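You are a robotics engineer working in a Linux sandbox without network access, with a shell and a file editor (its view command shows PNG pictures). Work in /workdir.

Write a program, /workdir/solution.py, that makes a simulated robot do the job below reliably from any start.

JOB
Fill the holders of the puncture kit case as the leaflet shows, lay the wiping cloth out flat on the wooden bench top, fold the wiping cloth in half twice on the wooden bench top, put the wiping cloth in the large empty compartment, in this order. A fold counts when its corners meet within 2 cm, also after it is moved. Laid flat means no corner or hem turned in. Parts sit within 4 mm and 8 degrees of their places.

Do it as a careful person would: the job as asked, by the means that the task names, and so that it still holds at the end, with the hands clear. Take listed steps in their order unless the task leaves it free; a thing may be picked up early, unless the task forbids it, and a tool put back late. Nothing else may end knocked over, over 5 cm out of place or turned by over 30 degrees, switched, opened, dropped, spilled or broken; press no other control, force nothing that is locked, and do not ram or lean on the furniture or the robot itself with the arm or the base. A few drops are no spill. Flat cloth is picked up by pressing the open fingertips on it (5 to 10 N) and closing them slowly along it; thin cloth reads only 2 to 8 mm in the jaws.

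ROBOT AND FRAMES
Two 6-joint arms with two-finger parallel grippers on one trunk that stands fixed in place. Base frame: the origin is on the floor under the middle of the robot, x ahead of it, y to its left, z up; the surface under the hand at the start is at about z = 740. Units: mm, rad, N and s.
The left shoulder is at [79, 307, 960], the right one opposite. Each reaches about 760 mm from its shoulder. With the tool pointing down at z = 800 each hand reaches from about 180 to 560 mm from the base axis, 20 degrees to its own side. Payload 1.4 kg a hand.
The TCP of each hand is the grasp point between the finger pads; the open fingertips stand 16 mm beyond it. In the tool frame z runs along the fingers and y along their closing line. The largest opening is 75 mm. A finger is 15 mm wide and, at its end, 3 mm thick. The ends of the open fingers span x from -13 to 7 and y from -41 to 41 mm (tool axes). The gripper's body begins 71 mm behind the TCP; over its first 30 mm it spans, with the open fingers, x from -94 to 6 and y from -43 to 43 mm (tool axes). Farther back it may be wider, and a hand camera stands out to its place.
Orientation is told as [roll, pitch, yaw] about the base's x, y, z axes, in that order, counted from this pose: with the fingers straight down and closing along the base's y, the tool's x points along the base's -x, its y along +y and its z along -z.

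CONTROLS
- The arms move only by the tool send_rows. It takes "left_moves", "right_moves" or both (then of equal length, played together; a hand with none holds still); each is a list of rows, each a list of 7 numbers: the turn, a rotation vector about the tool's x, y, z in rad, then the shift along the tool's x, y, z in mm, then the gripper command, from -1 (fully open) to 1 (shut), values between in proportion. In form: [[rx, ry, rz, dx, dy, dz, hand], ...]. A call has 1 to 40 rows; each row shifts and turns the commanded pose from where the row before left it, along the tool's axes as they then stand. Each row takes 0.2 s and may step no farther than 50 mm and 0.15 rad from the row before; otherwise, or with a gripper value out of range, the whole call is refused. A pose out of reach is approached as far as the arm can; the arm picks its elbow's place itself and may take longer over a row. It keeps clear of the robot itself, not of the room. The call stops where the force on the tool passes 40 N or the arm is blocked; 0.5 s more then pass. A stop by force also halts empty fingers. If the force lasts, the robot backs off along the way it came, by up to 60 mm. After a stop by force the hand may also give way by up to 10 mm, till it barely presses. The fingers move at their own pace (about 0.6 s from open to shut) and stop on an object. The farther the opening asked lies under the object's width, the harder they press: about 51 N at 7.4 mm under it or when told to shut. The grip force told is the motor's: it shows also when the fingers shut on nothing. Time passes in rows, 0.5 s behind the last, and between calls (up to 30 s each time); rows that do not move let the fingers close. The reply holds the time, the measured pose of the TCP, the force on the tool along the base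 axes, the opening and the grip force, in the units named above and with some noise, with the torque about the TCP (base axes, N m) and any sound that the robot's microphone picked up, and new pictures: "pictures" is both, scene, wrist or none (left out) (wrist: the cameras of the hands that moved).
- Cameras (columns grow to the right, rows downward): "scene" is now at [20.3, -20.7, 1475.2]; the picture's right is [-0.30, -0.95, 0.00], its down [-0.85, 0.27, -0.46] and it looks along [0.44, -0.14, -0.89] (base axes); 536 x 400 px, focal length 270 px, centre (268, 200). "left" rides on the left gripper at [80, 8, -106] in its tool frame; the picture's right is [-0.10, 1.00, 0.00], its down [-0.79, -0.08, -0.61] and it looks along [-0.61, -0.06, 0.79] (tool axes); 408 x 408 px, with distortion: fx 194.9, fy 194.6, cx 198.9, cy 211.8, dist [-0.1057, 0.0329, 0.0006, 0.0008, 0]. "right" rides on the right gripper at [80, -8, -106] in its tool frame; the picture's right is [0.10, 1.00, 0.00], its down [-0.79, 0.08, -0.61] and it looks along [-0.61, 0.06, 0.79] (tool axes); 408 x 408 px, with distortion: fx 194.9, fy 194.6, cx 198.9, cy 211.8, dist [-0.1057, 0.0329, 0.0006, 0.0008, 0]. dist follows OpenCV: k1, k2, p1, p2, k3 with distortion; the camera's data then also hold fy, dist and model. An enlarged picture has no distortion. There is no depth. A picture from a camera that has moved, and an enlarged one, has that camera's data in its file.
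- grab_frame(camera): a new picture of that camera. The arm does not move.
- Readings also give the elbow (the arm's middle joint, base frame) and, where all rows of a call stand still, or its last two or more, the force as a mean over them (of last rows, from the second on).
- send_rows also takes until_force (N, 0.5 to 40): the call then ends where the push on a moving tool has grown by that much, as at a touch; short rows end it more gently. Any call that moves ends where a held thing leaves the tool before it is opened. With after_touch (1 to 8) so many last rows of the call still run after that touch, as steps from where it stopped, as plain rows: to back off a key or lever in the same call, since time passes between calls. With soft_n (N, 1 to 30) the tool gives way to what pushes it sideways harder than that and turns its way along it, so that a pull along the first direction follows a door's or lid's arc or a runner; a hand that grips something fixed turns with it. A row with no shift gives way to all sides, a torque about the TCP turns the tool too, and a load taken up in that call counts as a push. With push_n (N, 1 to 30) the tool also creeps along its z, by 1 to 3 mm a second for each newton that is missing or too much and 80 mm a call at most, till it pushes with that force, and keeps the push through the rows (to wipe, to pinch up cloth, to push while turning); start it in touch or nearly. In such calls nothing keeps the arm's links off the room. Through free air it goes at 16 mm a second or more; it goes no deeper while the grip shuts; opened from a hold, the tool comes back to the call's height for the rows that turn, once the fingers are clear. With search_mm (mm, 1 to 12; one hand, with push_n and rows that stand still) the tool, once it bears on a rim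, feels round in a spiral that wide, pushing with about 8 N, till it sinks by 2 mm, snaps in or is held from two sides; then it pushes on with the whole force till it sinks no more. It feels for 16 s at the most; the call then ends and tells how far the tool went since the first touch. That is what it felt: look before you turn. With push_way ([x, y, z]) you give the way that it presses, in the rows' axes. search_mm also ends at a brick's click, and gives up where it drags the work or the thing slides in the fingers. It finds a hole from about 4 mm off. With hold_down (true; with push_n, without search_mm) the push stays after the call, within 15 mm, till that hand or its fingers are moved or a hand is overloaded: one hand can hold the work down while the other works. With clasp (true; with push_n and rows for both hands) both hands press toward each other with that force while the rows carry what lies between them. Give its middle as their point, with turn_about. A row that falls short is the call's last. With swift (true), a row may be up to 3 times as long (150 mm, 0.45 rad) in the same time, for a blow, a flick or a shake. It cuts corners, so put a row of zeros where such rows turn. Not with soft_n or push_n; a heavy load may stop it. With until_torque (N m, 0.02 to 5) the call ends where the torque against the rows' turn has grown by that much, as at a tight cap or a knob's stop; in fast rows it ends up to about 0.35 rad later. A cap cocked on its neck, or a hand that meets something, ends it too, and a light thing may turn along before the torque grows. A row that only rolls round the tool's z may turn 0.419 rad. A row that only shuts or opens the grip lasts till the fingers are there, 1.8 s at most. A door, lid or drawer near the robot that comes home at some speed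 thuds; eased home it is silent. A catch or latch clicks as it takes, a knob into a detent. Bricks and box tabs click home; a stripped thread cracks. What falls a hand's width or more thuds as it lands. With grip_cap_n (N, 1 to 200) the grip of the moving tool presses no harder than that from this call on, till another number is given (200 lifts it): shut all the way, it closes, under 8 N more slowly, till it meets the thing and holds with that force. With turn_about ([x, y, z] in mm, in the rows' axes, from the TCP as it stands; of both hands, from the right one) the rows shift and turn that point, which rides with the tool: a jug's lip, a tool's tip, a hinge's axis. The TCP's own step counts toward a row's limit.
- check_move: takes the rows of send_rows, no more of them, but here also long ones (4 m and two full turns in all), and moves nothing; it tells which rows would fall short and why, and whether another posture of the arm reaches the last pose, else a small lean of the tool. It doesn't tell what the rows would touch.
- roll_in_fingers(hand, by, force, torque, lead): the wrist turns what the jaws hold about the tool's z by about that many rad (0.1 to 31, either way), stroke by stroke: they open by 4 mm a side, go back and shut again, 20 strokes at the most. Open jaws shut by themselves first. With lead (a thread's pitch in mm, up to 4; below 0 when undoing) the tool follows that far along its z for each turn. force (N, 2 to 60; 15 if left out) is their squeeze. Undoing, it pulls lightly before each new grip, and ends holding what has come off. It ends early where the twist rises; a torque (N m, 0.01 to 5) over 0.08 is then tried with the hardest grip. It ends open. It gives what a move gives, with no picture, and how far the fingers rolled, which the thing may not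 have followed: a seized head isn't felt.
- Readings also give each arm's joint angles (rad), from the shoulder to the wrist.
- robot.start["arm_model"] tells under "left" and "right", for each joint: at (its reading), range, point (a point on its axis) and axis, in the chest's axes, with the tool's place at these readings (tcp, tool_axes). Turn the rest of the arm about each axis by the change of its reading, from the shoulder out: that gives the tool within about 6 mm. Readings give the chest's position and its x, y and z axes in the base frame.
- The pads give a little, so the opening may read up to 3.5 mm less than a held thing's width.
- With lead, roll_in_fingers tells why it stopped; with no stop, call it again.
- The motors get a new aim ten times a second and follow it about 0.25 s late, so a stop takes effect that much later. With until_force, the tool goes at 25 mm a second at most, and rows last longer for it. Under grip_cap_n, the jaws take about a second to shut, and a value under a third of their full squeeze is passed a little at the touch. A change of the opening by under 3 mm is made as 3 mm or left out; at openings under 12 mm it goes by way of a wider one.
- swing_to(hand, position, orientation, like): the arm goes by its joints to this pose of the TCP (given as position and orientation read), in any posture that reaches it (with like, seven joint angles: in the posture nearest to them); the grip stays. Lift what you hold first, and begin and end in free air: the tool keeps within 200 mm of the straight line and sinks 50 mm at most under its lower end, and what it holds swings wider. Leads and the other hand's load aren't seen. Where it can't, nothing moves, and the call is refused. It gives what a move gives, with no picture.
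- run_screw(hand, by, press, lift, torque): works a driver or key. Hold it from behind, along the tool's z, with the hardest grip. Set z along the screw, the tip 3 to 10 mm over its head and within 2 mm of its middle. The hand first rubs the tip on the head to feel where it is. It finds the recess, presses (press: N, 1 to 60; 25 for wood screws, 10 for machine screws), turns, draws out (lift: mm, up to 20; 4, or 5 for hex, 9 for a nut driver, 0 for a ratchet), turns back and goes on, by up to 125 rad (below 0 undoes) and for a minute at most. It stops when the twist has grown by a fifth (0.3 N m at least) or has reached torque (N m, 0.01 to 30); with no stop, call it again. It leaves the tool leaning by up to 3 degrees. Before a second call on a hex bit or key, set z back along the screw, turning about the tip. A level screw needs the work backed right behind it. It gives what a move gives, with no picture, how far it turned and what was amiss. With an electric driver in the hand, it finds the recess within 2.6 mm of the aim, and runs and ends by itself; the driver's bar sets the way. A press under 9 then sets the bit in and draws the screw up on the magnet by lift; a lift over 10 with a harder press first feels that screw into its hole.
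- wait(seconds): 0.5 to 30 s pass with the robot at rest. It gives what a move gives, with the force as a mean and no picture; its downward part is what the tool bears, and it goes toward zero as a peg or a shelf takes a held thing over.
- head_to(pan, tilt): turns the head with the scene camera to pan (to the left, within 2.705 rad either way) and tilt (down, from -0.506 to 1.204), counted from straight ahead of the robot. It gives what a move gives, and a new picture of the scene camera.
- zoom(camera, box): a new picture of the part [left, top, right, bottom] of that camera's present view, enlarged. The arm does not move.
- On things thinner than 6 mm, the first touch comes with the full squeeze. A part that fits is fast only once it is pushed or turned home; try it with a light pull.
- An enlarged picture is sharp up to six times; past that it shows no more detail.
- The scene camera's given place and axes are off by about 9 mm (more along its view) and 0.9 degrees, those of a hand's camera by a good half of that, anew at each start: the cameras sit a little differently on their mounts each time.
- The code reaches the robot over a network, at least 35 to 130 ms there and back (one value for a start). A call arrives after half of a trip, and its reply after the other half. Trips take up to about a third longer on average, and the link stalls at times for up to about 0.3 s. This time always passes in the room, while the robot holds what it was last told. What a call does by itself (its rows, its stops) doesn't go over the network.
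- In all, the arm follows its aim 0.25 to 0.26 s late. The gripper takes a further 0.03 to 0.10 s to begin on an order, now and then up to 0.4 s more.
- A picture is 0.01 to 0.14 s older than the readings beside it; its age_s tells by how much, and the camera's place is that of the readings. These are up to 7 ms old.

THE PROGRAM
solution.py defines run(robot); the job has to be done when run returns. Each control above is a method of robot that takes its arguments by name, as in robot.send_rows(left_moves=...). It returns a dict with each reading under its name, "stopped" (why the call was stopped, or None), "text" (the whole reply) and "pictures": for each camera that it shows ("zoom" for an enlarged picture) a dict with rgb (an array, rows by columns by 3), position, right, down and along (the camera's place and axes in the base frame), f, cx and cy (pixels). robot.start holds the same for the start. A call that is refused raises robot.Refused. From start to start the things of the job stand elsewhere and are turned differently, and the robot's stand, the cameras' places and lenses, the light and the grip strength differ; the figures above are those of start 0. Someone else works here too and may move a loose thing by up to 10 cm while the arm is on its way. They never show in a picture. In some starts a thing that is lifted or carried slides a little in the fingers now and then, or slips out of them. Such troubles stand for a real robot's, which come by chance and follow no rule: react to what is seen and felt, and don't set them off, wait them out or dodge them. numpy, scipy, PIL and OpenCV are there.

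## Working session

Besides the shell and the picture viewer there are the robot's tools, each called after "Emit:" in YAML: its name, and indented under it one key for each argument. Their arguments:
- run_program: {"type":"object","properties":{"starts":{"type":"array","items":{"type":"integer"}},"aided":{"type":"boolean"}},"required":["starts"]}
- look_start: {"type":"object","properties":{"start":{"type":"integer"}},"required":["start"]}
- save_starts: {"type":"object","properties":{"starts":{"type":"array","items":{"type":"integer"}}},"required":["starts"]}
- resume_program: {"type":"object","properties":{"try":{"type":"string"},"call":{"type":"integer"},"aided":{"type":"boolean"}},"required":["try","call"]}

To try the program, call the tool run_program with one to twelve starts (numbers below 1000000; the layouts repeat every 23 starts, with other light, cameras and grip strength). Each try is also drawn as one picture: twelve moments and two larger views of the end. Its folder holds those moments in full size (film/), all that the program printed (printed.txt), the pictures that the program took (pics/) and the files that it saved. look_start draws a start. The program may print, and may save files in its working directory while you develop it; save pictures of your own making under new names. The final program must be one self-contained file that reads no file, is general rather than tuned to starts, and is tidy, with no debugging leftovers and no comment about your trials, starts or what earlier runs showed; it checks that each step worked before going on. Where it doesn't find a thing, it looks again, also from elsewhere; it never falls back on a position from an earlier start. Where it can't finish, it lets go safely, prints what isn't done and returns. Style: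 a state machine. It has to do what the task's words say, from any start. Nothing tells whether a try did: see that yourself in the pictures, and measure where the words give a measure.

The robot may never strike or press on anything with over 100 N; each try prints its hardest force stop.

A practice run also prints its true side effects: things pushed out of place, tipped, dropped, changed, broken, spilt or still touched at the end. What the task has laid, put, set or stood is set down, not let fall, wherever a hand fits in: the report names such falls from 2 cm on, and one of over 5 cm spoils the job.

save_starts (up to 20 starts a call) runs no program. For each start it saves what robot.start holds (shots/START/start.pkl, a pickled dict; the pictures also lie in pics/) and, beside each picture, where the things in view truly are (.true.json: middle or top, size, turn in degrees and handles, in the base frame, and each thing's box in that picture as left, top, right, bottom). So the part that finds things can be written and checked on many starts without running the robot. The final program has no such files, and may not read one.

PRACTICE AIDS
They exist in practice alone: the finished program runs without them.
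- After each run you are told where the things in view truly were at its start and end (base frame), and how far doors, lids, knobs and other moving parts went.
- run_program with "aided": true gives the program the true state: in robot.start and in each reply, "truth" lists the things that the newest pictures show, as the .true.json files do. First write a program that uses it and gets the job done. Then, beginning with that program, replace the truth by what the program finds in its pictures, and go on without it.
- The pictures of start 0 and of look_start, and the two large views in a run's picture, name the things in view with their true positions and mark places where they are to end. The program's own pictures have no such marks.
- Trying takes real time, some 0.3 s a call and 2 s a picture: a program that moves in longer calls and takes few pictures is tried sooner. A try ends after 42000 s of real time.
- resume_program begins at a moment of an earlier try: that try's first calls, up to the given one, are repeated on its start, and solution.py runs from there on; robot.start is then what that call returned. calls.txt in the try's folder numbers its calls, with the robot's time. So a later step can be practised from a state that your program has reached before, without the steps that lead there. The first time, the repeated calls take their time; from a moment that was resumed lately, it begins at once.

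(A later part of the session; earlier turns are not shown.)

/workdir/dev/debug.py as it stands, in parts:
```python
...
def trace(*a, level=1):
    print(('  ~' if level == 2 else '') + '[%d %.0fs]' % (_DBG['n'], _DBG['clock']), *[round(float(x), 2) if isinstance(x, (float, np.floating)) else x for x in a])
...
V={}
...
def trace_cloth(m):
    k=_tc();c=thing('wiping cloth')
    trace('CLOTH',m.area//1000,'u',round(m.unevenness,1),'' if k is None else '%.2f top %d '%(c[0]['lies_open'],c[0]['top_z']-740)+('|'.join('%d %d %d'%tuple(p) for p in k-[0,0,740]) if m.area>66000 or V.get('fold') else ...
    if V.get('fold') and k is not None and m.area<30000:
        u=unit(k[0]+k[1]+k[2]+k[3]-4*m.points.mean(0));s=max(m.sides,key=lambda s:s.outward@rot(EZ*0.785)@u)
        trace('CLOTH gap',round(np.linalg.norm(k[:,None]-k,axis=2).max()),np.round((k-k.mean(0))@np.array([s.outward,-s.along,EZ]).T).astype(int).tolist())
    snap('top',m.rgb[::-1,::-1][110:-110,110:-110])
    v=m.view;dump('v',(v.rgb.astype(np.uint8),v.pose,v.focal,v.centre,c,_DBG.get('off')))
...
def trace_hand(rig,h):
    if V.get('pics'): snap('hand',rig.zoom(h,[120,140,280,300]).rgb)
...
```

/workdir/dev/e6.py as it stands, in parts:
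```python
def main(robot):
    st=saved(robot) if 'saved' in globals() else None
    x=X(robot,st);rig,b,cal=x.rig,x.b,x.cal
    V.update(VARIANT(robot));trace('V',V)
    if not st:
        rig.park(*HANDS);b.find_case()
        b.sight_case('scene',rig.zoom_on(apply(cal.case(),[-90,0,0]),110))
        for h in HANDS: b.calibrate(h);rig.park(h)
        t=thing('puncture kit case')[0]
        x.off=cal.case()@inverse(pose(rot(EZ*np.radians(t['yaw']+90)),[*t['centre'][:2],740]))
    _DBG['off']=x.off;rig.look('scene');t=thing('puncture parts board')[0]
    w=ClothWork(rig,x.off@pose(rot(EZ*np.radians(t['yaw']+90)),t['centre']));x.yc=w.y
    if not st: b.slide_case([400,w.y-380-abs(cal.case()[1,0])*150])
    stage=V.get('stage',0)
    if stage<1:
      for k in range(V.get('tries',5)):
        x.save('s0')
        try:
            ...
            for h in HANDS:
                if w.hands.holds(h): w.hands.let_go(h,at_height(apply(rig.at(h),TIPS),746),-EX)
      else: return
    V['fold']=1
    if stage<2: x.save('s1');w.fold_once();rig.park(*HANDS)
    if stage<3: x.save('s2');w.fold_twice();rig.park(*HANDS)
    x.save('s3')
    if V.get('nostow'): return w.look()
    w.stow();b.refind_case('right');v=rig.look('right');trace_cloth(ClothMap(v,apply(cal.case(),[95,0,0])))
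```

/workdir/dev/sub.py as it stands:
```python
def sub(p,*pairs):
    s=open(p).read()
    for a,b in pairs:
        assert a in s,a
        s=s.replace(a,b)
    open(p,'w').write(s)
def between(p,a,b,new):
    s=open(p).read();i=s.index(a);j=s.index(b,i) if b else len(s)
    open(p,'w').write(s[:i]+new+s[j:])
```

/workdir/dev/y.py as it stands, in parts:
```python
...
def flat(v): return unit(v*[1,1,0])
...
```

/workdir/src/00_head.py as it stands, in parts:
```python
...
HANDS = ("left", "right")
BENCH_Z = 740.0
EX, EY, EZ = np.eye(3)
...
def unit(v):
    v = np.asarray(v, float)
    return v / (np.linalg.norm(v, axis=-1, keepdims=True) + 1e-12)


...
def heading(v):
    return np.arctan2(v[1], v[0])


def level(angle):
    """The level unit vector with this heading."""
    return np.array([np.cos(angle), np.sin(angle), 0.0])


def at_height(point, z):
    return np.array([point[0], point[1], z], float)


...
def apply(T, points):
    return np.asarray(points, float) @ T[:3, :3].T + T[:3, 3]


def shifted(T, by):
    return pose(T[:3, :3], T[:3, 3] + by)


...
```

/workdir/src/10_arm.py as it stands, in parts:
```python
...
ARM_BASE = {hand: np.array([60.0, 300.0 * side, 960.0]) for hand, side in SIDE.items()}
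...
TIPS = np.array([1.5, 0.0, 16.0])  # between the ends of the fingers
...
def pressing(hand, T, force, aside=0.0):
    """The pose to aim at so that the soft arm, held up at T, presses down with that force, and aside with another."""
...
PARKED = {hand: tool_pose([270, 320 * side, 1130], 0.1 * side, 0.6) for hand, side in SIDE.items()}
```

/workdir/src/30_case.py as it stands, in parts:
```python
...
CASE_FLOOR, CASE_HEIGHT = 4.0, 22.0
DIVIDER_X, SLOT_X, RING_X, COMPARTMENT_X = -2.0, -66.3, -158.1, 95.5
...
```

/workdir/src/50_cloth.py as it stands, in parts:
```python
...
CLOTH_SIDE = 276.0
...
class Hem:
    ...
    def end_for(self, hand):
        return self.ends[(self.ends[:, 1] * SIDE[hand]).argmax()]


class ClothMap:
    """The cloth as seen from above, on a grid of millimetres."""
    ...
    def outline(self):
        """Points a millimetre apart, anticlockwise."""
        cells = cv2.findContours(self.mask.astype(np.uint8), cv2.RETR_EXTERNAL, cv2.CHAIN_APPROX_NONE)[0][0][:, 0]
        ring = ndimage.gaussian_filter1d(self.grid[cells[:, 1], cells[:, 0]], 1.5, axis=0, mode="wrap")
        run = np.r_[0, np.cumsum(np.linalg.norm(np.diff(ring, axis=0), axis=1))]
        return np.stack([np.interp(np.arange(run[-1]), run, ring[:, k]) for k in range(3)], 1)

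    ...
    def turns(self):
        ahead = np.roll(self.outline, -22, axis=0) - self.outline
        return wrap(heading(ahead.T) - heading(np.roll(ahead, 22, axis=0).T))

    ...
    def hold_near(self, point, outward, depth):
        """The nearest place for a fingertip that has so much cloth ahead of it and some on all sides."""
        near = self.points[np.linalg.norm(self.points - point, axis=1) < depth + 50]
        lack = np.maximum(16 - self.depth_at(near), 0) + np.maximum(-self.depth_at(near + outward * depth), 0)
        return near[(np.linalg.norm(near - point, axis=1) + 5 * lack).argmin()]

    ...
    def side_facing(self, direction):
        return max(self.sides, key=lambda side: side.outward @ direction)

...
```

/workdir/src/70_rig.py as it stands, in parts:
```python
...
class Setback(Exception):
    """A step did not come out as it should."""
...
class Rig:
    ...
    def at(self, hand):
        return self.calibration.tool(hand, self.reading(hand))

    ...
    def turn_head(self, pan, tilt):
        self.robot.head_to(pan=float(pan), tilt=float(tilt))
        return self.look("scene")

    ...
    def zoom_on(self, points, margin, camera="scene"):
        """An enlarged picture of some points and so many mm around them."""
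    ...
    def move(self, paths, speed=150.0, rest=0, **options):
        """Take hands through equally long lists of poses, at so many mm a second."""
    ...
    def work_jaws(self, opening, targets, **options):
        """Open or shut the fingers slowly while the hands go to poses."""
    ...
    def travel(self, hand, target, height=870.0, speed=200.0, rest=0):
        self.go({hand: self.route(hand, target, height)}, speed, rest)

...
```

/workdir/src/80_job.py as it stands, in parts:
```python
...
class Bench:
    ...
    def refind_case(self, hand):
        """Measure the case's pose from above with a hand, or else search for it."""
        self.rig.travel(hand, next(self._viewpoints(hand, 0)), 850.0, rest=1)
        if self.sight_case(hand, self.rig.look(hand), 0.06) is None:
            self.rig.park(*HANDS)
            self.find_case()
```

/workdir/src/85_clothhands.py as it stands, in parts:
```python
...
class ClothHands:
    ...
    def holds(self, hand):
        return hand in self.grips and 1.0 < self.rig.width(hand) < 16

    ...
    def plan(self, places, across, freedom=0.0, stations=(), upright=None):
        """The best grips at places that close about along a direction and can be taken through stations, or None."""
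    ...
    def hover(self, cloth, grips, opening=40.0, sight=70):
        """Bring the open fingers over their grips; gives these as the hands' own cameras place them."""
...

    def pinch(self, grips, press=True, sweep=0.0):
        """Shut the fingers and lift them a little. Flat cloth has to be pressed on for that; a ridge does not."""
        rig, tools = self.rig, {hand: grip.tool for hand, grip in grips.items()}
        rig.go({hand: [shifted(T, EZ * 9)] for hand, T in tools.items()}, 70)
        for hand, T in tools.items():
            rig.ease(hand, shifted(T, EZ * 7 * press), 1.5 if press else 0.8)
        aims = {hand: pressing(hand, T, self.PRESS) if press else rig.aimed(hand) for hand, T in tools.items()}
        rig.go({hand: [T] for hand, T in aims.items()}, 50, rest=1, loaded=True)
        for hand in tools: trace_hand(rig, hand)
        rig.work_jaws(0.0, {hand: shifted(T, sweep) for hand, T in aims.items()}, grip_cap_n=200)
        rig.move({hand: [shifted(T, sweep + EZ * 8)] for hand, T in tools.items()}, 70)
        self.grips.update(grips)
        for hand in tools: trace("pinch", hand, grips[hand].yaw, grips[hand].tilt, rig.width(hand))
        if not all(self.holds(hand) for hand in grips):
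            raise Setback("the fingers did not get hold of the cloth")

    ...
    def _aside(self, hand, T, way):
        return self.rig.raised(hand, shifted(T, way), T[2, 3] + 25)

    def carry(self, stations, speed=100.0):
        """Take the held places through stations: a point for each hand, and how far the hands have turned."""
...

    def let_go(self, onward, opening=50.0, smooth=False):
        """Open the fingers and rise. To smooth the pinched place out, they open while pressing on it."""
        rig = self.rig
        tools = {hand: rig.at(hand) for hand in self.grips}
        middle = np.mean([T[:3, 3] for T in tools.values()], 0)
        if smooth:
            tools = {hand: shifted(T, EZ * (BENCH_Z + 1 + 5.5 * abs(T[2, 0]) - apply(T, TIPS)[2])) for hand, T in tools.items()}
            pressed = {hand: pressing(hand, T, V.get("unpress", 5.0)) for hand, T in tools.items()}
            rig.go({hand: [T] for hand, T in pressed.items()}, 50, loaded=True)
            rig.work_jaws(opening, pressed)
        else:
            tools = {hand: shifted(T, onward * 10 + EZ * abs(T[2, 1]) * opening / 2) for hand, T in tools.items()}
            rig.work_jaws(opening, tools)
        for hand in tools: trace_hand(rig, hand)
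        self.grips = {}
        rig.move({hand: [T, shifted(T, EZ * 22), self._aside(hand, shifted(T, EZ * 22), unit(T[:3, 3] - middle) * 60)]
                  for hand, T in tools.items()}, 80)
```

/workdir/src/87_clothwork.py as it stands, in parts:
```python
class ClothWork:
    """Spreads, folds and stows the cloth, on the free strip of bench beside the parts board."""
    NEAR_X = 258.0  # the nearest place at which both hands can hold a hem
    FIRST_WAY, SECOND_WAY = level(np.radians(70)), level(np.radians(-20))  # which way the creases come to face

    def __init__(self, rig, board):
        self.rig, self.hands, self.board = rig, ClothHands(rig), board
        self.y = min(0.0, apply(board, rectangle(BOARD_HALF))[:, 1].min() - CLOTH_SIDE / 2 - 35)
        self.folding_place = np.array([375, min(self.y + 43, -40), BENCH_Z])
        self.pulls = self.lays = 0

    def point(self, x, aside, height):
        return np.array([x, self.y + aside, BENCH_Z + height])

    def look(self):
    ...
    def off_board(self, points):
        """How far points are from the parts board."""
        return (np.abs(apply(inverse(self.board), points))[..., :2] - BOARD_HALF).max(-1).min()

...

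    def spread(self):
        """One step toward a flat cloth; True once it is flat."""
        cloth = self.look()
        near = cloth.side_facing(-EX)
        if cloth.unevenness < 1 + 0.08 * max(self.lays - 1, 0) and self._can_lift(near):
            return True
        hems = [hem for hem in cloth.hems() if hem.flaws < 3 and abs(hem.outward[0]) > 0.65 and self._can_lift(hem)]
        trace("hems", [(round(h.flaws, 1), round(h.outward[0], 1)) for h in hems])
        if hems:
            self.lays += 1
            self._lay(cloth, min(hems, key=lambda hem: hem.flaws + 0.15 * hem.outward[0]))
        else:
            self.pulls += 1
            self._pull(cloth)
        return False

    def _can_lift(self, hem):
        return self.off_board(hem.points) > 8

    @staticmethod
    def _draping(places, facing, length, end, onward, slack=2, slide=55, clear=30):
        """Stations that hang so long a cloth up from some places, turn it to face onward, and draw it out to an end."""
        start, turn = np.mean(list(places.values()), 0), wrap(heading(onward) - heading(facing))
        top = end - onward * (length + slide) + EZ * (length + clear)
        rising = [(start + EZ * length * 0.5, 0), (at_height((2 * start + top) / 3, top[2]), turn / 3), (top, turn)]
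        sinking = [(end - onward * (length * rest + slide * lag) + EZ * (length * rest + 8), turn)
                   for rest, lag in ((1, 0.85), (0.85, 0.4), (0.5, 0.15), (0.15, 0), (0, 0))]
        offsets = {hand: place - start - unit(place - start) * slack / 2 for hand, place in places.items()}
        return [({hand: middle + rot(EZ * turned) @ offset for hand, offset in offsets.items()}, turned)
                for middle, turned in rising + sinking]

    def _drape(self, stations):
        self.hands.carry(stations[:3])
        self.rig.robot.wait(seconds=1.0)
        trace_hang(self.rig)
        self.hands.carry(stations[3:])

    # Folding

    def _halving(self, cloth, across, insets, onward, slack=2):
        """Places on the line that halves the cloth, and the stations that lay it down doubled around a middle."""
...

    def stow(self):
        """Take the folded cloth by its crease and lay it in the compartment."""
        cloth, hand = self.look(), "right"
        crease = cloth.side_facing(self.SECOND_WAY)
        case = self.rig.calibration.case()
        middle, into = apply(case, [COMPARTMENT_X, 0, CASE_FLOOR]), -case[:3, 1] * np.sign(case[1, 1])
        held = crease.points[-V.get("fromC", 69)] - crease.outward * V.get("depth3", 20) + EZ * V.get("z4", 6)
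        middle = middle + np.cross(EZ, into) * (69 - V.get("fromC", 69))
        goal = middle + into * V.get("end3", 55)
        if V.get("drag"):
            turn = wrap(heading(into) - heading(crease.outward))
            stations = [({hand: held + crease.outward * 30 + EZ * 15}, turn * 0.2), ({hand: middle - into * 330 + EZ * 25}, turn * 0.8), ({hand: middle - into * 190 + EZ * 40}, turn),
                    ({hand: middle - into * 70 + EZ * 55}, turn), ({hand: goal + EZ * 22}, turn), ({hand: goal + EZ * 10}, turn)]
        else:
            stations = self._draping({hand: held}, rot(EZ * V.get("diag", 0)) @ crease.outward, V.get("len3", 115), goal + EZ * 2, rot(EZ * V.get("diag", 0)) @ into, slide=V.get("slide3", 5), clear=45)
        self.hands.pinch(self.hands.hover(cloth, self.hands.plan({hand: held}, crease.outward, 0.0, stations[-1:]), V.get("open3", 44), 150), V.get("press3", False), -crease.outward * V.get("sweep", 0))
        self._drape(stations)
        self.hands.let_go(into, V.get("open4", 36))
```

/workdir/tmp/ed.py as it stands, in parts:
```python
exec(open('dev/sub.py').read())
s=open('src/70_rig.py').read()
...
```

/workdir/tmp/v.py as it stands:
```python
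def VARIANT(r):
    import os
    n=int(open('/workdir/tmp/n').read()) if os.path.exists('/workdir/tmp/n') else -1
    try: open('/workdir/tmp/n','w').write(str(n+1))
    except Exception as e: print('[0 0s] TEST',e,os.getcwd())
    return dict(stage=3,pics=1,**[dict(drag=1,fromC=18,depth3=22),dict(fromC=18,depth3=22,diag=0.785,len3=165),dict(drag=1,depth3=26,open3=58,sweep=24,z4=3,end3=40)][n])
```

```bash
cd /workdir && cat > tmp/s.py <<'E'
exec(open('dev/sub.py').read())
s=open('src/87_clothwork.py').read()
a=s.index("    def spread(self)");b=s.index("    @staticmethod\n    def _draping")
s=s[:a]+'''    def spread(self):
        """One step toward a flat cloth; True once it is flat."""
        cloth = self.look()
        if cloth.unevenness < V.get("even", 1) + 0.08 * max(self.lays - 1, 0) and self.off_board(cloth.outline) > 0:
            return True
        hems = [hem for hem in cloth.hems() if hem.flaws < 3 and abs(hem.outward[0]) > 0.65 and self.off_board(hem.points) > 8]
        trace("hems", [(round(h.flaws, 1), round(h.outward[0], 1)) for h in hems])
        for hem in sorted(hems, key=lambda hem: hem.flaws + (0.15 + 0.4 * self.sense) * hem.outward[0])[:3]:
            if self._lay(cloth, hem):
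                self.lays += 1
                return False
        self.pulls += 1
        self._pull(cloth)
        return False

    def _pull(self, cloth):
        """Drag the cloth by one corner, so that a hem trails straight behind it."""
        way, self.sense = level(-0.75 * np.pi), 0
        for corner in sorted(cloth.corners, key=lambda k: -cloth.outline[k] @ way - 25 * min(cloth.turns[k], 1.4)):
            tip = cloth.outline[corner]
            outward = unit(tip - cloth.points[np.linalg.norm(cloth.points - tip, axis=1) < 45].mean(0))
            place = cloth.hold_near(tip, outward, V.get("deep0", 24))
            place[2] += (BOARD_Z - BENCH_Z) * (self.off_board(place) < 12)
            trails = [self._trailing(hand, place) for hand in HANDS]
            plans = [(self.hands.plan({hand: place}, outward, 1.2, trail), trail) for hand, trail in zip(HANDS, trails)]
            plans = [(sum(grip.cost for grip in grips.values()), grips, trail) for grips, trail in plans if grips]
            if plans:
                _, grips, trail = min(plans, key=itemgetter(0))
                self.hands.pinch(self.hands.hover(cloth, grips))
                self.hands.carry(trail)
                self.hands.let_go(-EY, smooth=V.get("smooth0", True))
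                return
        raise Setback("no corner of the cloth is within reach")

    def _trailing(self, hand, start):
        """Stations that draw the cloth out behind a corner; where there is no run-up, it is first lifted back."""
        goal = self.point(370, -125, 0)
        goal[1] = max(goal[1], ARM_BASE[hand][1] - 540)
        path = [start + (goal - start) * 0.3 + EZ * 45, goal + [0, 100, 35], goal + EZ * 25, goal + EZ * 8]
        if np.linalg.norm(goal - start) < 200:
            path[:1] = [goal + [40, 100, 200], goal + [60, 270, 280], goal + [40, 200, 120]]
        return [({hand: point}, 0.0) for point in path]

    def _lay(self, cloth, hem):
        """Hang the cloth up by the ends of a hem and draw it out over the bench, if the hands can do that."""
        places = {hand: cloth.hold_near(hem.end_for(hand), hem.outward, V.get("deep1", 27)) for hand in HANDS}
        sense = np.sign(hem.outward[0])
        facing = np.cross(unit(places["left"] - places["right"]), EZ) * sense
        slack = 2 - 0.7 * np.clip(CLOTH_SIDE - 6 - hem.length, 0, 25)
        stations = self._draping(places, facing, CLOTH_SIDE - 42, self.point(400 + 128 * sense, 0, 0), EX * sense, slack, 60)
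        grips = self.hands.plan(places, hem.outward, 0.3, stations[2::5])
        if grips:
            self.sense = sense
            self.hands.pinch(self.hands.hover(cloth, grips))
            self._drape(stations)
            self.hands.let_go(EX * sense, smooth=V.get("smooth1", True))
        return bool(grips)

'''+s[b:]
a=s.index("    def stow")
s=s[:a]+'''    def stow(self):
        """Draw the folded cloth by its closed corner over the case's wall and along the compartment's diagonal."""
        cloth, hand = self.look(), "right"
        crease = cloth.side_facing(self.SECOND_WAY)
        case = self.rig.calibration.case()
        middle, into = apply(case, [COMPARTMENT_X, 0, CASE_FLOOR]), -case[:3, 1] * np.sign(case[1, 1])
        held, way = crease.points[-18] - crease.outward * 22 + EZ * 6, unit(case[:3, 0] + into)
        diagonal = unit(crease.outward + crease.along)
        turn, gate = -(heading(diagonal) - heading(way)) % -(2 * np.pi), middle - way * 135
        out = held + crease.outward * 45
        path = [(out + EZ * 12, -0.6), ((out + gate) / 2 - way * 30 + EZ * 25, min(turn, -1.5) * 0.8), (gate - way * 30 + EZ * 50, turn),
                (middle + EZ * 50, turn), (middle + way * V.get("end3", 75) + EZ * 22, turn), (middle + way * V.get("end3", 75) + EZ * 10, turn)]
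        stations = [({hand: point}, turned) for point, turned in path]
        self.hands.pinch(self.hands.hover(cloth, self.hands.plan({hand: held}, crease.outward, 0.0, stations), 44, 150), press=False)
        self.hands.carry(stations, 80)
        self.hands.let_go(0 * way, 30)
'''
open('src/87_clothwork.py','w').write(s)
sub('src/87_clothwork.py',("self.pulls = self.lays = 0","self.pulls = self.lays = self.sense = 0"),
("    NEAR_X = 258.0  # the nearest place at which both hands can hold a hem\n",""))
sub('src/85_clothhands.py',("def pinch(self, grips, press=True, sweep=0.0):","def pinch(self, grips, press=True):"),
("rig.work_jaws(0.0, {hand: shifted(T, sweep) for hand, T in aims.items()}, grip_cap_n=200)","rig.work_jaws(0.0, aims, grip_cap_n=200)"),
("[shifted(T, sweep + EZ * 8)]","[shifted(T, EZ * 8)]"))
s=open('src/85_clothhands.py').read()
a=s.index("    def let_go")
s=s[:a]+'''    def let_go(self, onward, opening=44.0, smooth=False):
        """Open the fingers and rise. To smooth the pinched place out, upright fingers press on it as they open."""
        rig = self.rig
        tools = {hand: rig.at(hand) for hand in self.grips}
        starts, ends, aims = dict(tools), {}, {}
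        for hand, T in tools.items():
            if smooth and abs(T[2, 1]) < 0.15:
                T = shifted(T, EZ * (BENCH_Z + 2 + 5.5 * abs(T[2, 0]) - apply(T, TIPS)[2]))
                ends[hand] = shifted(T, onward * opening / 2)
                starts[hand], aims[hand] = (pressing(hand, held, V.get("unpress", 6.0)) for held in (T, ends[hand]))
            else:
                aims[hand] = ends[hand] = shifted(T, onward * 8 + EZ * abs(T[2, 1]) * opening / 2)
        rig.move({hand: [T] for hand, T in starts.items()}, 50, loaded=True)
        rig.work_jaws(opening, aims)
        for hand in tools: trace_hand(rig, hand)
        self.grips = {}
        middle = np.mean([T[:3, 3] for T in ends.values()], 0)
        rig.move({hand: [T, shifted(T, EZ * 22), self._aside(hand, shifted(T, EZ * 22), unit(T[:3, 3] - middle) * 60)]
                  for hand, T in ends.items()}, 80)
'''
open('src/85_clothhands.py','w').write(s)
sub('dev/e6.py',("""            for h in HANDS:
                if w.hands.holds(h): w.hands.let_go(h,at_height(apply(rig.at(h),TIPS),746),-EX)
""","""            if w.hands.grips: w.hands.let_go(0*EX)
"""),("b.refind_case('right');v=rig.look('right');trace_cloth(ClothMap(v,apply(cal.case(),[95,0,0])))","rig.travel('right',shifted(PARKED['right'],EY*300),900.);c=apply(cal.case(),[95,0,0]);rig.turn_head(heading(c),0.9);trace_cloth(ClothMap(rig.zoom_on(c,150),c,z=752))"))
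E
python3 tmp/s.py; grep -n "BOARD_.* =" src/35_board.py; echo "def VARIANT(r): return dict(tries=6)" > tmp/v.py; dev/build.sh dev/x.py tmp/v.py dev/e6.py
```

```text
5:BOARD_HALF, BOARD_TOP = np.array([125.0, 95.0]), BENCH_Z + 9
6:BOARD_PEGS = np.array([[x, y + side, 0] for x in (28, 66) for y in (22, -68) for side in (-12, 12)], float)
```

```bash
cd /workdir && wc -l src/*.py && cat src/87_clothwork.py
```

```text
   104 src/00_head.py
   134 src/10_arm.py
   214 src/20_view.py
   138 src/30_case.py
    42 src/35_board.py
   235 src/40_parts.py
   164 src/50_cloth.py
    69 src/55_layout.py
   132 src/60_calib.py
   250 src/70_rig.py
   113 src/80_job.py
   114 src/82_planner.py
   363 src/83_filler.py
   141 src/85_clothhands.py
   163 src/87_clothwork.py
  2376 total


class ClothWork:
    """Spreads, folds and stows the cloth, on the free strip of bench beside the parts board."""
    FIRST_WAY, SECOND_WAY = level(np.radians(70)), level(np.radians(-20))  # which way the creases come to face

    def __init__(self, rig, board):
        self.rig, self.hands, self.board = rig, ClothHands(rig), board
        self.y = min(0.0, apply(board, rectangle(BOARD_HALF))[:, 1].min() - CLOTH_SIDE / 2 - 35)
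        self.folding_place = np.array([375, min(self.y + 43, -40), BENCH_Z])
        self.pulls = self.lays = self.sense = 0

    def point(self, x, aside, height):
        return np.array([x, self.y + aside, BENCH_Z + height])

    def look(self):
        self.rig.park(*HANDS)
        for pan, tilt in HEAD_POSES:
            covered = spot_cloth(self.rig.turn_head(pan, tilt))
            if covered is not None:
                cloth = ClothMap(self.rig.zoom_on(covered[::5], 75), covered.mean(0))
                if cloth.area > 8000:
                    trace_cloth(cloth)
                    return cloth
        raise Setback("the cloth was not found")

    def off_board(self, points):
        """How far points are from the parts board."""
        return (np.abs(apply(inverse(self.board), points))[..., :2] - BOARD_HALF).max(-1).min()

    # Spreading

    def spread(self):
        """One step toward a flat cloth; True once it is flat."""
        cloth = self.look()
        if cloth.unevenness < V.get("even", 1) + 0.08 * max(self.lays - 1, 0) and self.off_board(cloth.outline) > 0:
            return True
        hems = [hem for hem in cloth.hems() if hem.flaws < 3 and abs(hem.outward[0]) > 0.65 and self.off_board(hem.points) > 8]
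        trace("hems", [(round(h.flaws, 1), round(h.outward[0], 1)) for h in hems])
        for hem in sorted(hems, key=lambda hem: hem.flaws + (0.15 + 0.4 * self.sense) * hem.outward[0])[:3]:
            if self._lay(cloth, hem):
                self.lays += 1
                return False
        self.pulls += 1
        self._pull(cloth)
        return False

    def _pull(self, cloth):
        """Drag the cloth by one corner, so that a hem trails straight behind it."""
        way, self.sense = level(-0.75 * np.pi), 0
        for corner in sorted(cloth.corners, key=lambda k: -cloth.outline[k] @ way - 25 * min(cloth.turns[k], 1.4)):
            tip = cloth.outline[corner]
            outward = unit(tip - cloth.points[np.linalg.norm(cloth.points - tip, axis=1) < 45].mean(0))
            place = cloth.hold_near(tip, outward, V.get("deep0", 24))
            place[2] += (BOARD_Z - BENCH_Z) * (self.off_board(place) < 12)
            trails = [self._trailing(hand, place) for hand in HANDS]
            plans = [(self.hands.plan({hand: place}, outward, 1.2, trail), trail) for hand, trail in zip(HANDS, trails)]
            plans = [(sum(grip.cost for grip in grips.values()), grips, trail) for grips, trail in plans if grips]
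            if plans:
                _, grips, trail = min(plans, key=itemgetter(0))
                self.hands.pinch(self.hands.hover(cloth, grips))
                self.hands.carry(trail)
                self.hands.let_go(-EY, smooth=V.get("smooth0", True))
                return
        raise Setback("no corner of the cloth is within reach")

    def _trailing(self, hand, start):
        """Stations that draw the cloth out behind a corner; where there is no run-up, it is first lifted back."""
        goal = self.point(370, -125, 0)
        goal[1] = max(goal[1], ARM_BASE[hand][1] - 540)
        path = [start + (goal - start) * 0.3 + EZ * 45, goal + [0, 100, 35], goal + EZ * 25, goal + EZ * 8]
        if np.linalg.norm(goal - start) < 200:
            path[:1] = [goal + [40, 100, 200], goal + [60, 270, 280], goal + [40, 200, 120]]
        return [({hand: point}, 0.0) for point in path]

    def _lay(self, cloth, hem):
        """Hang the cloth up by the ends of a hem and draw it out over the bench, if the hands can do that."""
        places = {hand: cloth.hold_near(hem.end_for(hand), hem.outward, V.get("deep1", 27)) for hand in HANDS}
        sense = np.sign(hem.outward[0])
        facing = np.cross(unit(places["left"] - places["right"]), EZ) * sense
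        slack = 2 - 0.7 * np.clip(CLOTH_SIDE - 6 - hem.length, 0, 25)
        stations = self._draping(places, facing, CLOTH_SIDE - 42, self.point(400 + 128 * sense, 0, 0), EX * sense, slack, 60)
        grips = self.hands.plan(places, hem.outward, 0.3, stations[2::5])
        if grips:
            self.sense = sense
            self.hands.pinch(self.hands.hover(cloth, grips))
            self._drape(stations)
            self.hands.let_go(EX * sense, smooth=V.get("smooth1", True))
        return bool(grips)

    @staticmethod
    def _draping(places, facing, length, end, onward, slack=2, slide=55, clear=30):
        """Stations that hang so long a cloth up from some places, turn it to face onward, and draw it out to an end."""
        start, turn = np.mean(list(places.values()), 0), wrap(heading(onward) - heading(facing))
        top = end - onward * (length + slide) + EZ * (length + clear)
        rising = [(start + EZ * length * 0.5, 0), (at_height((2 * start + top) / 3, top[2]), turn / 3), (top, turn)]
        sinking = [(end - onward * (length * rest + slide * lag) + EZ * (length * rest + 8), turn)
                   for rest, lag in ((1, 0.85), (0.85, 0.4), (0.5, 0.15), (0.15, 0), (0, 0))]
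        offsets = {hand: place - start - unit(place - start) * slack / 2 for hand, place in places.items()}
        return [({hand: middle + rot(EZ * turned) @ offset for hand, offset in offsets.items()}, turned)
                for middle, turned in rising + sinking]

    def _drape(self, stations):
        self.hands.carry(stations[:3])
        self.rig.robot.wait(seconds=1.0)
        trace_hang(self.rig)
        self.hands.carry(stations[3:])

    # Folding

    def _halving(self, cloth, across, insets, onward, slack=2):
        """Places on the line that halves the cloth, and the stations that lay it down doubled around a middle."""
        right, left = sorted(cloth.midline(across), key=itemgetter(1))
        along = unit(left - right)
        places = {"left": left - along * insets[0], "right": right + along * insets[1]}
        length = CLOTH_SIDE / 2 - 18
        return places, along, self._draping(places, np.cross(along, EZ), length, self.folding_place + onward * (length - CLOTH_SIDE / 4), onward, slack)

    def fold_once(self):
        """Lift the cloth by the line that halves it, so that its halves hang together, and lay it down."""
        cloth, onward = self.look(), self.FIRST_WAY
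        places, along, stations = self._halving(cloth, EX, (15, 15), onward)
        grips = self.hands.plan(places, np.cross(EZ, along), 0.0, stations[2::5])
        self.hands.pinch(self.hands.hover(cloth, grips, sight=180))
        self._drape(stations)
        self.hands.let_go(onward)

    def fold_twice(self):
        """As the first fold. A pinch on flat cloth takes one layer only, so the left hand draws at the crease
        until both layers rise in a ridge, and the right hand takes the other end of that."""
        rig, cloth, onward, draw = self.rig, self.look(), self.SECOND_WAY, V.get("draw", 40)
        places, along, stations = self._halving(cloth, onward, (-4, 10), onward, V.get("slack", 22))
        grips = self.hands.hover(cloth, self.hands.plan(places, np.cross(EZ, along), 0.0, stations[2::5], "right"), V.get("open2", 44), 180)
        left, right = shifted(grips["left"].tool, -along * 25), grips["right"].tool
        rig.go({"right": [shifted(right, EZ * 35 - along * 35)]})
        self.hands.pinch({"left": grips["left"]._replace(tool=left)})
        right = shifted(right, along * (draw - 25))
        rig.go({"left": [shifted(left, along * draw + EZ * V.get("lift", 10))], "right": [shifted(right, EZ * 35)]}, 50, rest=1)
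        tips = apply(right, TIPS)
        hem = ClothMap(rig.look("right"), tips, 70).reach_from(tips, -along)
        trace("hem", hem)
        places = {"left": apply(rig.at("left"), TIPS), "right": tips + along * (V.get("inset3", 12) - hem) + EZ * V.get("z3", 3)}
        trace("hem apart", np.linalg.norm(places["left"] - places["right"]))
        self.hands.join("right", grips["right"], places)
        self._drape(stations)
        self.hands.let_go(onward)

    def stow(self):
        """Draw the folded cloth by its closed corner over the case's wall and along the compartment's diagonal."""
        cloth, hand = self.look(), "right"
        crease = cloth.side_facing(self.SECOND_WAY)
        case = self.rig.calibration.case()
        middle, into = apply(case, [COMPARTMENT_X, 0, CASE_FLOOR]), -case[:3, 1] * np.sign(case[1, 1])
        held, way = crease.points[-18] - crease.outward * 22 + EZ * 6, unit(case[:3, 0] + into)
        diagonal = unit(crease.outward + crease.along)
        turn, gate = -(heading(diagonal) - heading(way)) % -(2 * np.pi), middle - way * 135
        out = held + crease.outward * 45
        path = [(out + EZ * 12, -0.6), ((out + gate) / 2 - way * 30 + EZ * 25, min(turn, -1.5) * 0.8), (gate - way * 30 + EZ * 50, turn),
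                (middle + EZ * 50, turn), (middle + way * V.get("end3", 75) + EZ * 22, turn), (middle + way * V.get("end3", 75) + EZ * 10, turn)]
        stations = [({hand: point}, turned) for point, turned in path]
        self.hands.pinch(self.hands.hover(cloth, self.hands.plan({hand: held}, crease.outward, 0.0, stations), 44, 150), press=False)
        self.hands.carry(stations, 80)
        self.hands.let_go(0 * way, 30)
```

```bash
cd /workdir && cat src/85_clothhands.py dev/e6.py
```

```text
Grip = namedtuple("Grip", "cost tool yaw tilt")


class ClothHands:
    """Pinches the cloth with one hand or both, carries it and lays it down."""
    PRESS = 8.5

    def __init__(self, rig):
        self.rig, self.grips = rig, {}

    def holds(self, hand):
        return hand in self.grips and 1.0 < self.rig.width(hand) < 16

    # Postures

    def _reaches(self, hand, T):
        return reach_margin(hand, T) > -0.1 and self.rig.margin(hand, T, 15) > 0.08

    def _choices(self, options):
        """Choices of a grip for each hand with which the arms stay apart, the best first."""
        for grips in sorted(product(*options.values()), key=lambda grips: sum(grip.cost for grip in grips)):
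            choice = dict(zip(options, grips))
            tools = [choice[hand].tool for hand in HANDS if hand in choice]
            if len(tools) == 1 or arms_gap(*tools) > 12 and arms_gap(*map(self.rig.calibration.reading_for, HANDS, tools)) > 14:
                yield choice

    def _pinching(self, hand, place, across, freedom, most):
        for off, flip, tilt in product(np.unique(np.linspace(-freedom, freedom, 7)), (-1, 1), np.arange(-min(most, 0.48), most + 0.01, 0.08)):
            yaw = wrap(heading(across) + off + flip * np.pi / 2)
            T = tips_pose(place, yaw, tilt)
            if self._reaches(hand, T) and self._reaches(hand, shifted(T, EZ * 30)):
                yield Grip(abs(off) + 3 * tilt ** 2 + 0.1 * abs(wrap(yaw - bearing(hand, place))), T, yaw, tilt)

    def _holding(self, hand, grip, place, turn):
        """Postures with the fingertips at a place; they cost the more, the more they lean from how they pinched."""
        tilts = grip.tilt + np.arange(-0.3, 0.9, 0.1)
        for tilt in tilts[(tilts > -0.52) & (tilts < min(0.8 + (place[2] - BENCH_Z) / 200, 1.2))]:
            for sway in sorted(np.arange(-1.0, 1.05, 0.1), key=abs):
                T = tips_pose(place, grip.yaw + turn, tilt, sway)
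                if self._reaches(hand, T):
                    yield Grip(2 * (tilt - grip.tilt) ** 2 + sway ** 2, T, grip.yaw + turn, tilt)
                    break

    def _station(self, grips, places, turn):
        return next(self._choices({hand: list(self._holding(hand, grips[hand], place, turn))
                                   for hand, place in places.items()}), None)

    def plan(self, places, across, freedom=0.0, stations=(), upright=None):
        """The best grips at places that close about along a direction and can be taken through stations, or None."""
        options = {hand: list(self._pinching(hand, place, across, freedom, 0.16 if hand == upright else 0.8)) for hand, place in places.items()}
        tried = Counter()
        for grips in self._choices(options):
            facing = tuple(level(grip.yaw) @ np.cross(EZ, across) > 0 for grip in grips.values())
            tried[facing] += 1
            if tried[facing] in (1, 4, 12) and all(self._station(grips, *station) for station in stations):
                return grips
        return None

    # Moves

    def hover(self, cloth, grips, opening=40.0, sight=70):
        """Bring the open fingers over their grips; gives these as the hands' own cameras place them."""
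        rig = self.rig
        if grips is None:
            raise Setback("the cloth is out of reach")
        rig.jaws.update(dict.fromkeys(grips, opening))
        rises = {hand: max(28, BENCH_Z + 140 - apply(grip.tool, CAMERA)[2]) for hand, grip in grips.items()}
        self._approach({hand: shifted(grip.tool, EZ * rises[hand]) for hand, grip in grips.items()})
        sighted = {}
        for hand, grip in grips.items():
            shift = cloth.shift_in(rig.look(hand), at_height(apply(grip.tool, TIPS), cloth.grid[0, 0, 2]), sight)
            if shift is None:
                raise Setback("the cloth is not where it was seen")
            sighted[hand] = grip._replace(tool=shifted(grip.tool, shift))
        return sighted

    def pinch(self, grips, press=True):
        """Shut the fingers and lift them a little. Flat cloth has to be pressed on for that; a ridge does not."""
        rig, tools = self.rig, {hand: grip.tool for hand, grip in grips.items()}
        rig.go({hand: [shifted(T, EZ * 9)] for hand, T in tools.items()}, 70)
        for hand, T in tools.items():
            rig.ease(hand, shifted(T, EZ * 7 * press), 1.5 if press else 0.8)
        aims = {hand: pressing(hand, T, self.PRESS) if press else rig.aimed(hand) for hand, T in tools.items()}
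        rig.go({hand: [T] for hand, T in aims.items()}, 50, rest=1, loaded=True)
        for hand in tools: trace_hand(rig, hand)
        rig.work_jaws(0.0, aims, grip_cap_n=200)
        rig.move({hand: [shifted(T, EZ * 8)] for hand, T in tools.items()}, 70)
        self.grips.update(grips)
        for hand in tools: trace("pinch", hand, grips[hand].yaw, grips[hand].tilt, rig.width(hand))
        if not all(self.holds(hand) for hand in grips):
            raise Setback("the fingers did not get hold of the cloth")

    def join(self, hand, grip, places):
        """Let the second hand take hold of a ridge, with both hands leaning apart as far as they have to."""
        choice = self._station({**self.grips, hand: grip}, places, 0.0)
        if choice is None:
            raise Setback("the hands have no room beside each other")
        self.rig.go({h: [shifted(choice[h].tool, EZ * 25 * (h == hand))] for h in choice}, 70)
        self.pinch({hand: choice[hand]}, press=False)

    def _approach(self, targets):
        """Bring hands to poses; two come in from the sides."""
        middle = np.mean([T[:3, 3] for T in targets.values()], 0)
        for hand, T in targets.items():
            out = (T[:3, 3] - middle) * [1, 1, 0]
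            self.rig.travel(hand, self._aside(hand, T, unit(out) * max(130 - np.linalg.norm(out), 0)), BENCH_Z + 90)
        self.rig.go({hand: [T] for hand, T in targets.items()}, rest=1)

    def _aside(self, hand, T, way):
        return self.rig.raised(hand, shifted(T, way), T[2, 3] + 25)

    def carry(self, stations, speed=100.0):
        """Take the held places through stations: a point for each hand, and how far the hands have turned."""
        choices = [self._station(self.grips, *station) for station in stations]
        if None in choices:
            raise Setback("the cloth cannot be taken there")
        self.rig.go({hand: [choice[hand].tool for choice in choices] for hand in self.grips}, speed, loaded=len(self.grips) > 1)
        if not all(self.holds(hand) for hand in self.grips):
            raise Setback("the cloth slipped from the fingers")

    def let_go(self, onward, opening=44.0, smooth=False):
        """Open the fingers and rise. To smooth the pinched place out, upright fingers press on it as they open."""
        rig = self.rig
        tools = {hand: rig.at(hand) for hand in self.grips}
        starts, ends, aims = dict(tools), {}, {}
        for hand, T in tools.items():
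            if smooth and abs(T[2, 1]) < 0.15:
                T = shifted(T, EZ * (BENCH_Z + 2 + 5.5 * abs(T[2, 0]) - apply(T, TIPS)[2]))
                ends[hand] = shifted(T, onward * opening / 2)
                starts[hand], aims[hand] = (pressing(hand, held, V.get("unpress", 6.0)) for held in (T, ends[hand]))
            else:
                aims[hand] = ends[hand] = shifted(T, onward * 8 + EZ * abs(T[2, 1]) * opening / 2)
        rig.move({hand: [T] for hand, T in starts.items()}, 50, loaded=True)
        rig.work_jaws(opening, aims)
        for hand in tools: trace_hand(rig, hand)
        self.grips = {}
        middle = np.mean([T[:3, 3] for T in ends.values()], 0)
        rig.move({hand: [T, shifted(T, EZ * 22), self._aside(hand, shifted(T, EZ * 22), unit(T[:3, 3] - middle) * 60)]
                  for hand, T in ends.items()}, 80)
def main(robot):
    st=saved(robot) if 'saved' in globals() else None
    x=X(robot,st);rig,b,cal=x.rig,x.b,x.cal
    V.update(VARIANT(robot));trace('V',V)
    if not st:
        rig.park(*HANDS);b.find_case()
        b.sight_case('scene',rig.zoom_on(apply(cal.case(),[-90,0,0]),110))
        for h in HANDS: b.calibrate(h);rig.park(h)
        t=thing('puncture kit case')[0]
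        x.off=cal.case()@inverse(pose(rot(EZ*np.radians(t['yaw']+90)),[*t['centre'][:2],740]))
    _DBG['off']=x.off;rig.look('scene');t=thing('puncture parts board')[0]
    w=ClothWork(rig,x.off@pose(rot(EZ*np.radians(t['yaw']+90)),t['centre']));x.yc=w.y
    if not st: b.slide_case([400,w.y-380-abs(cal.case()[1,0])*150])
    stage=V.get('stage',0)
    if stage<1:
      for k in range(V.get('tries',5)):
        x.save('s0')
        try:
            if w.spread(): break
        except Setback as e:
            trace('SETBACK',e)
            if w.hands.grips: w.hands.let_go(0*EX)
      else: return
    V['fold']=1
    if stage<2: x.save('s1');w.fold_once();rig.park(*HANDS)
    if stage<3: x.save('s2');w.fold_twice();rig.park(*HANDS)
    x.save('s3')
    if V.get('nostow'): return w.look()
    w.stow();rig.travel('right',shifted(PARKED['right'],EY*300),900.);c=apply(cal.case(),[95,0,0]);rig.turn_head(heading(c),0.9);trace_cloth(ClothMap(rig.zoom_on(c,150),c,z=752))
```

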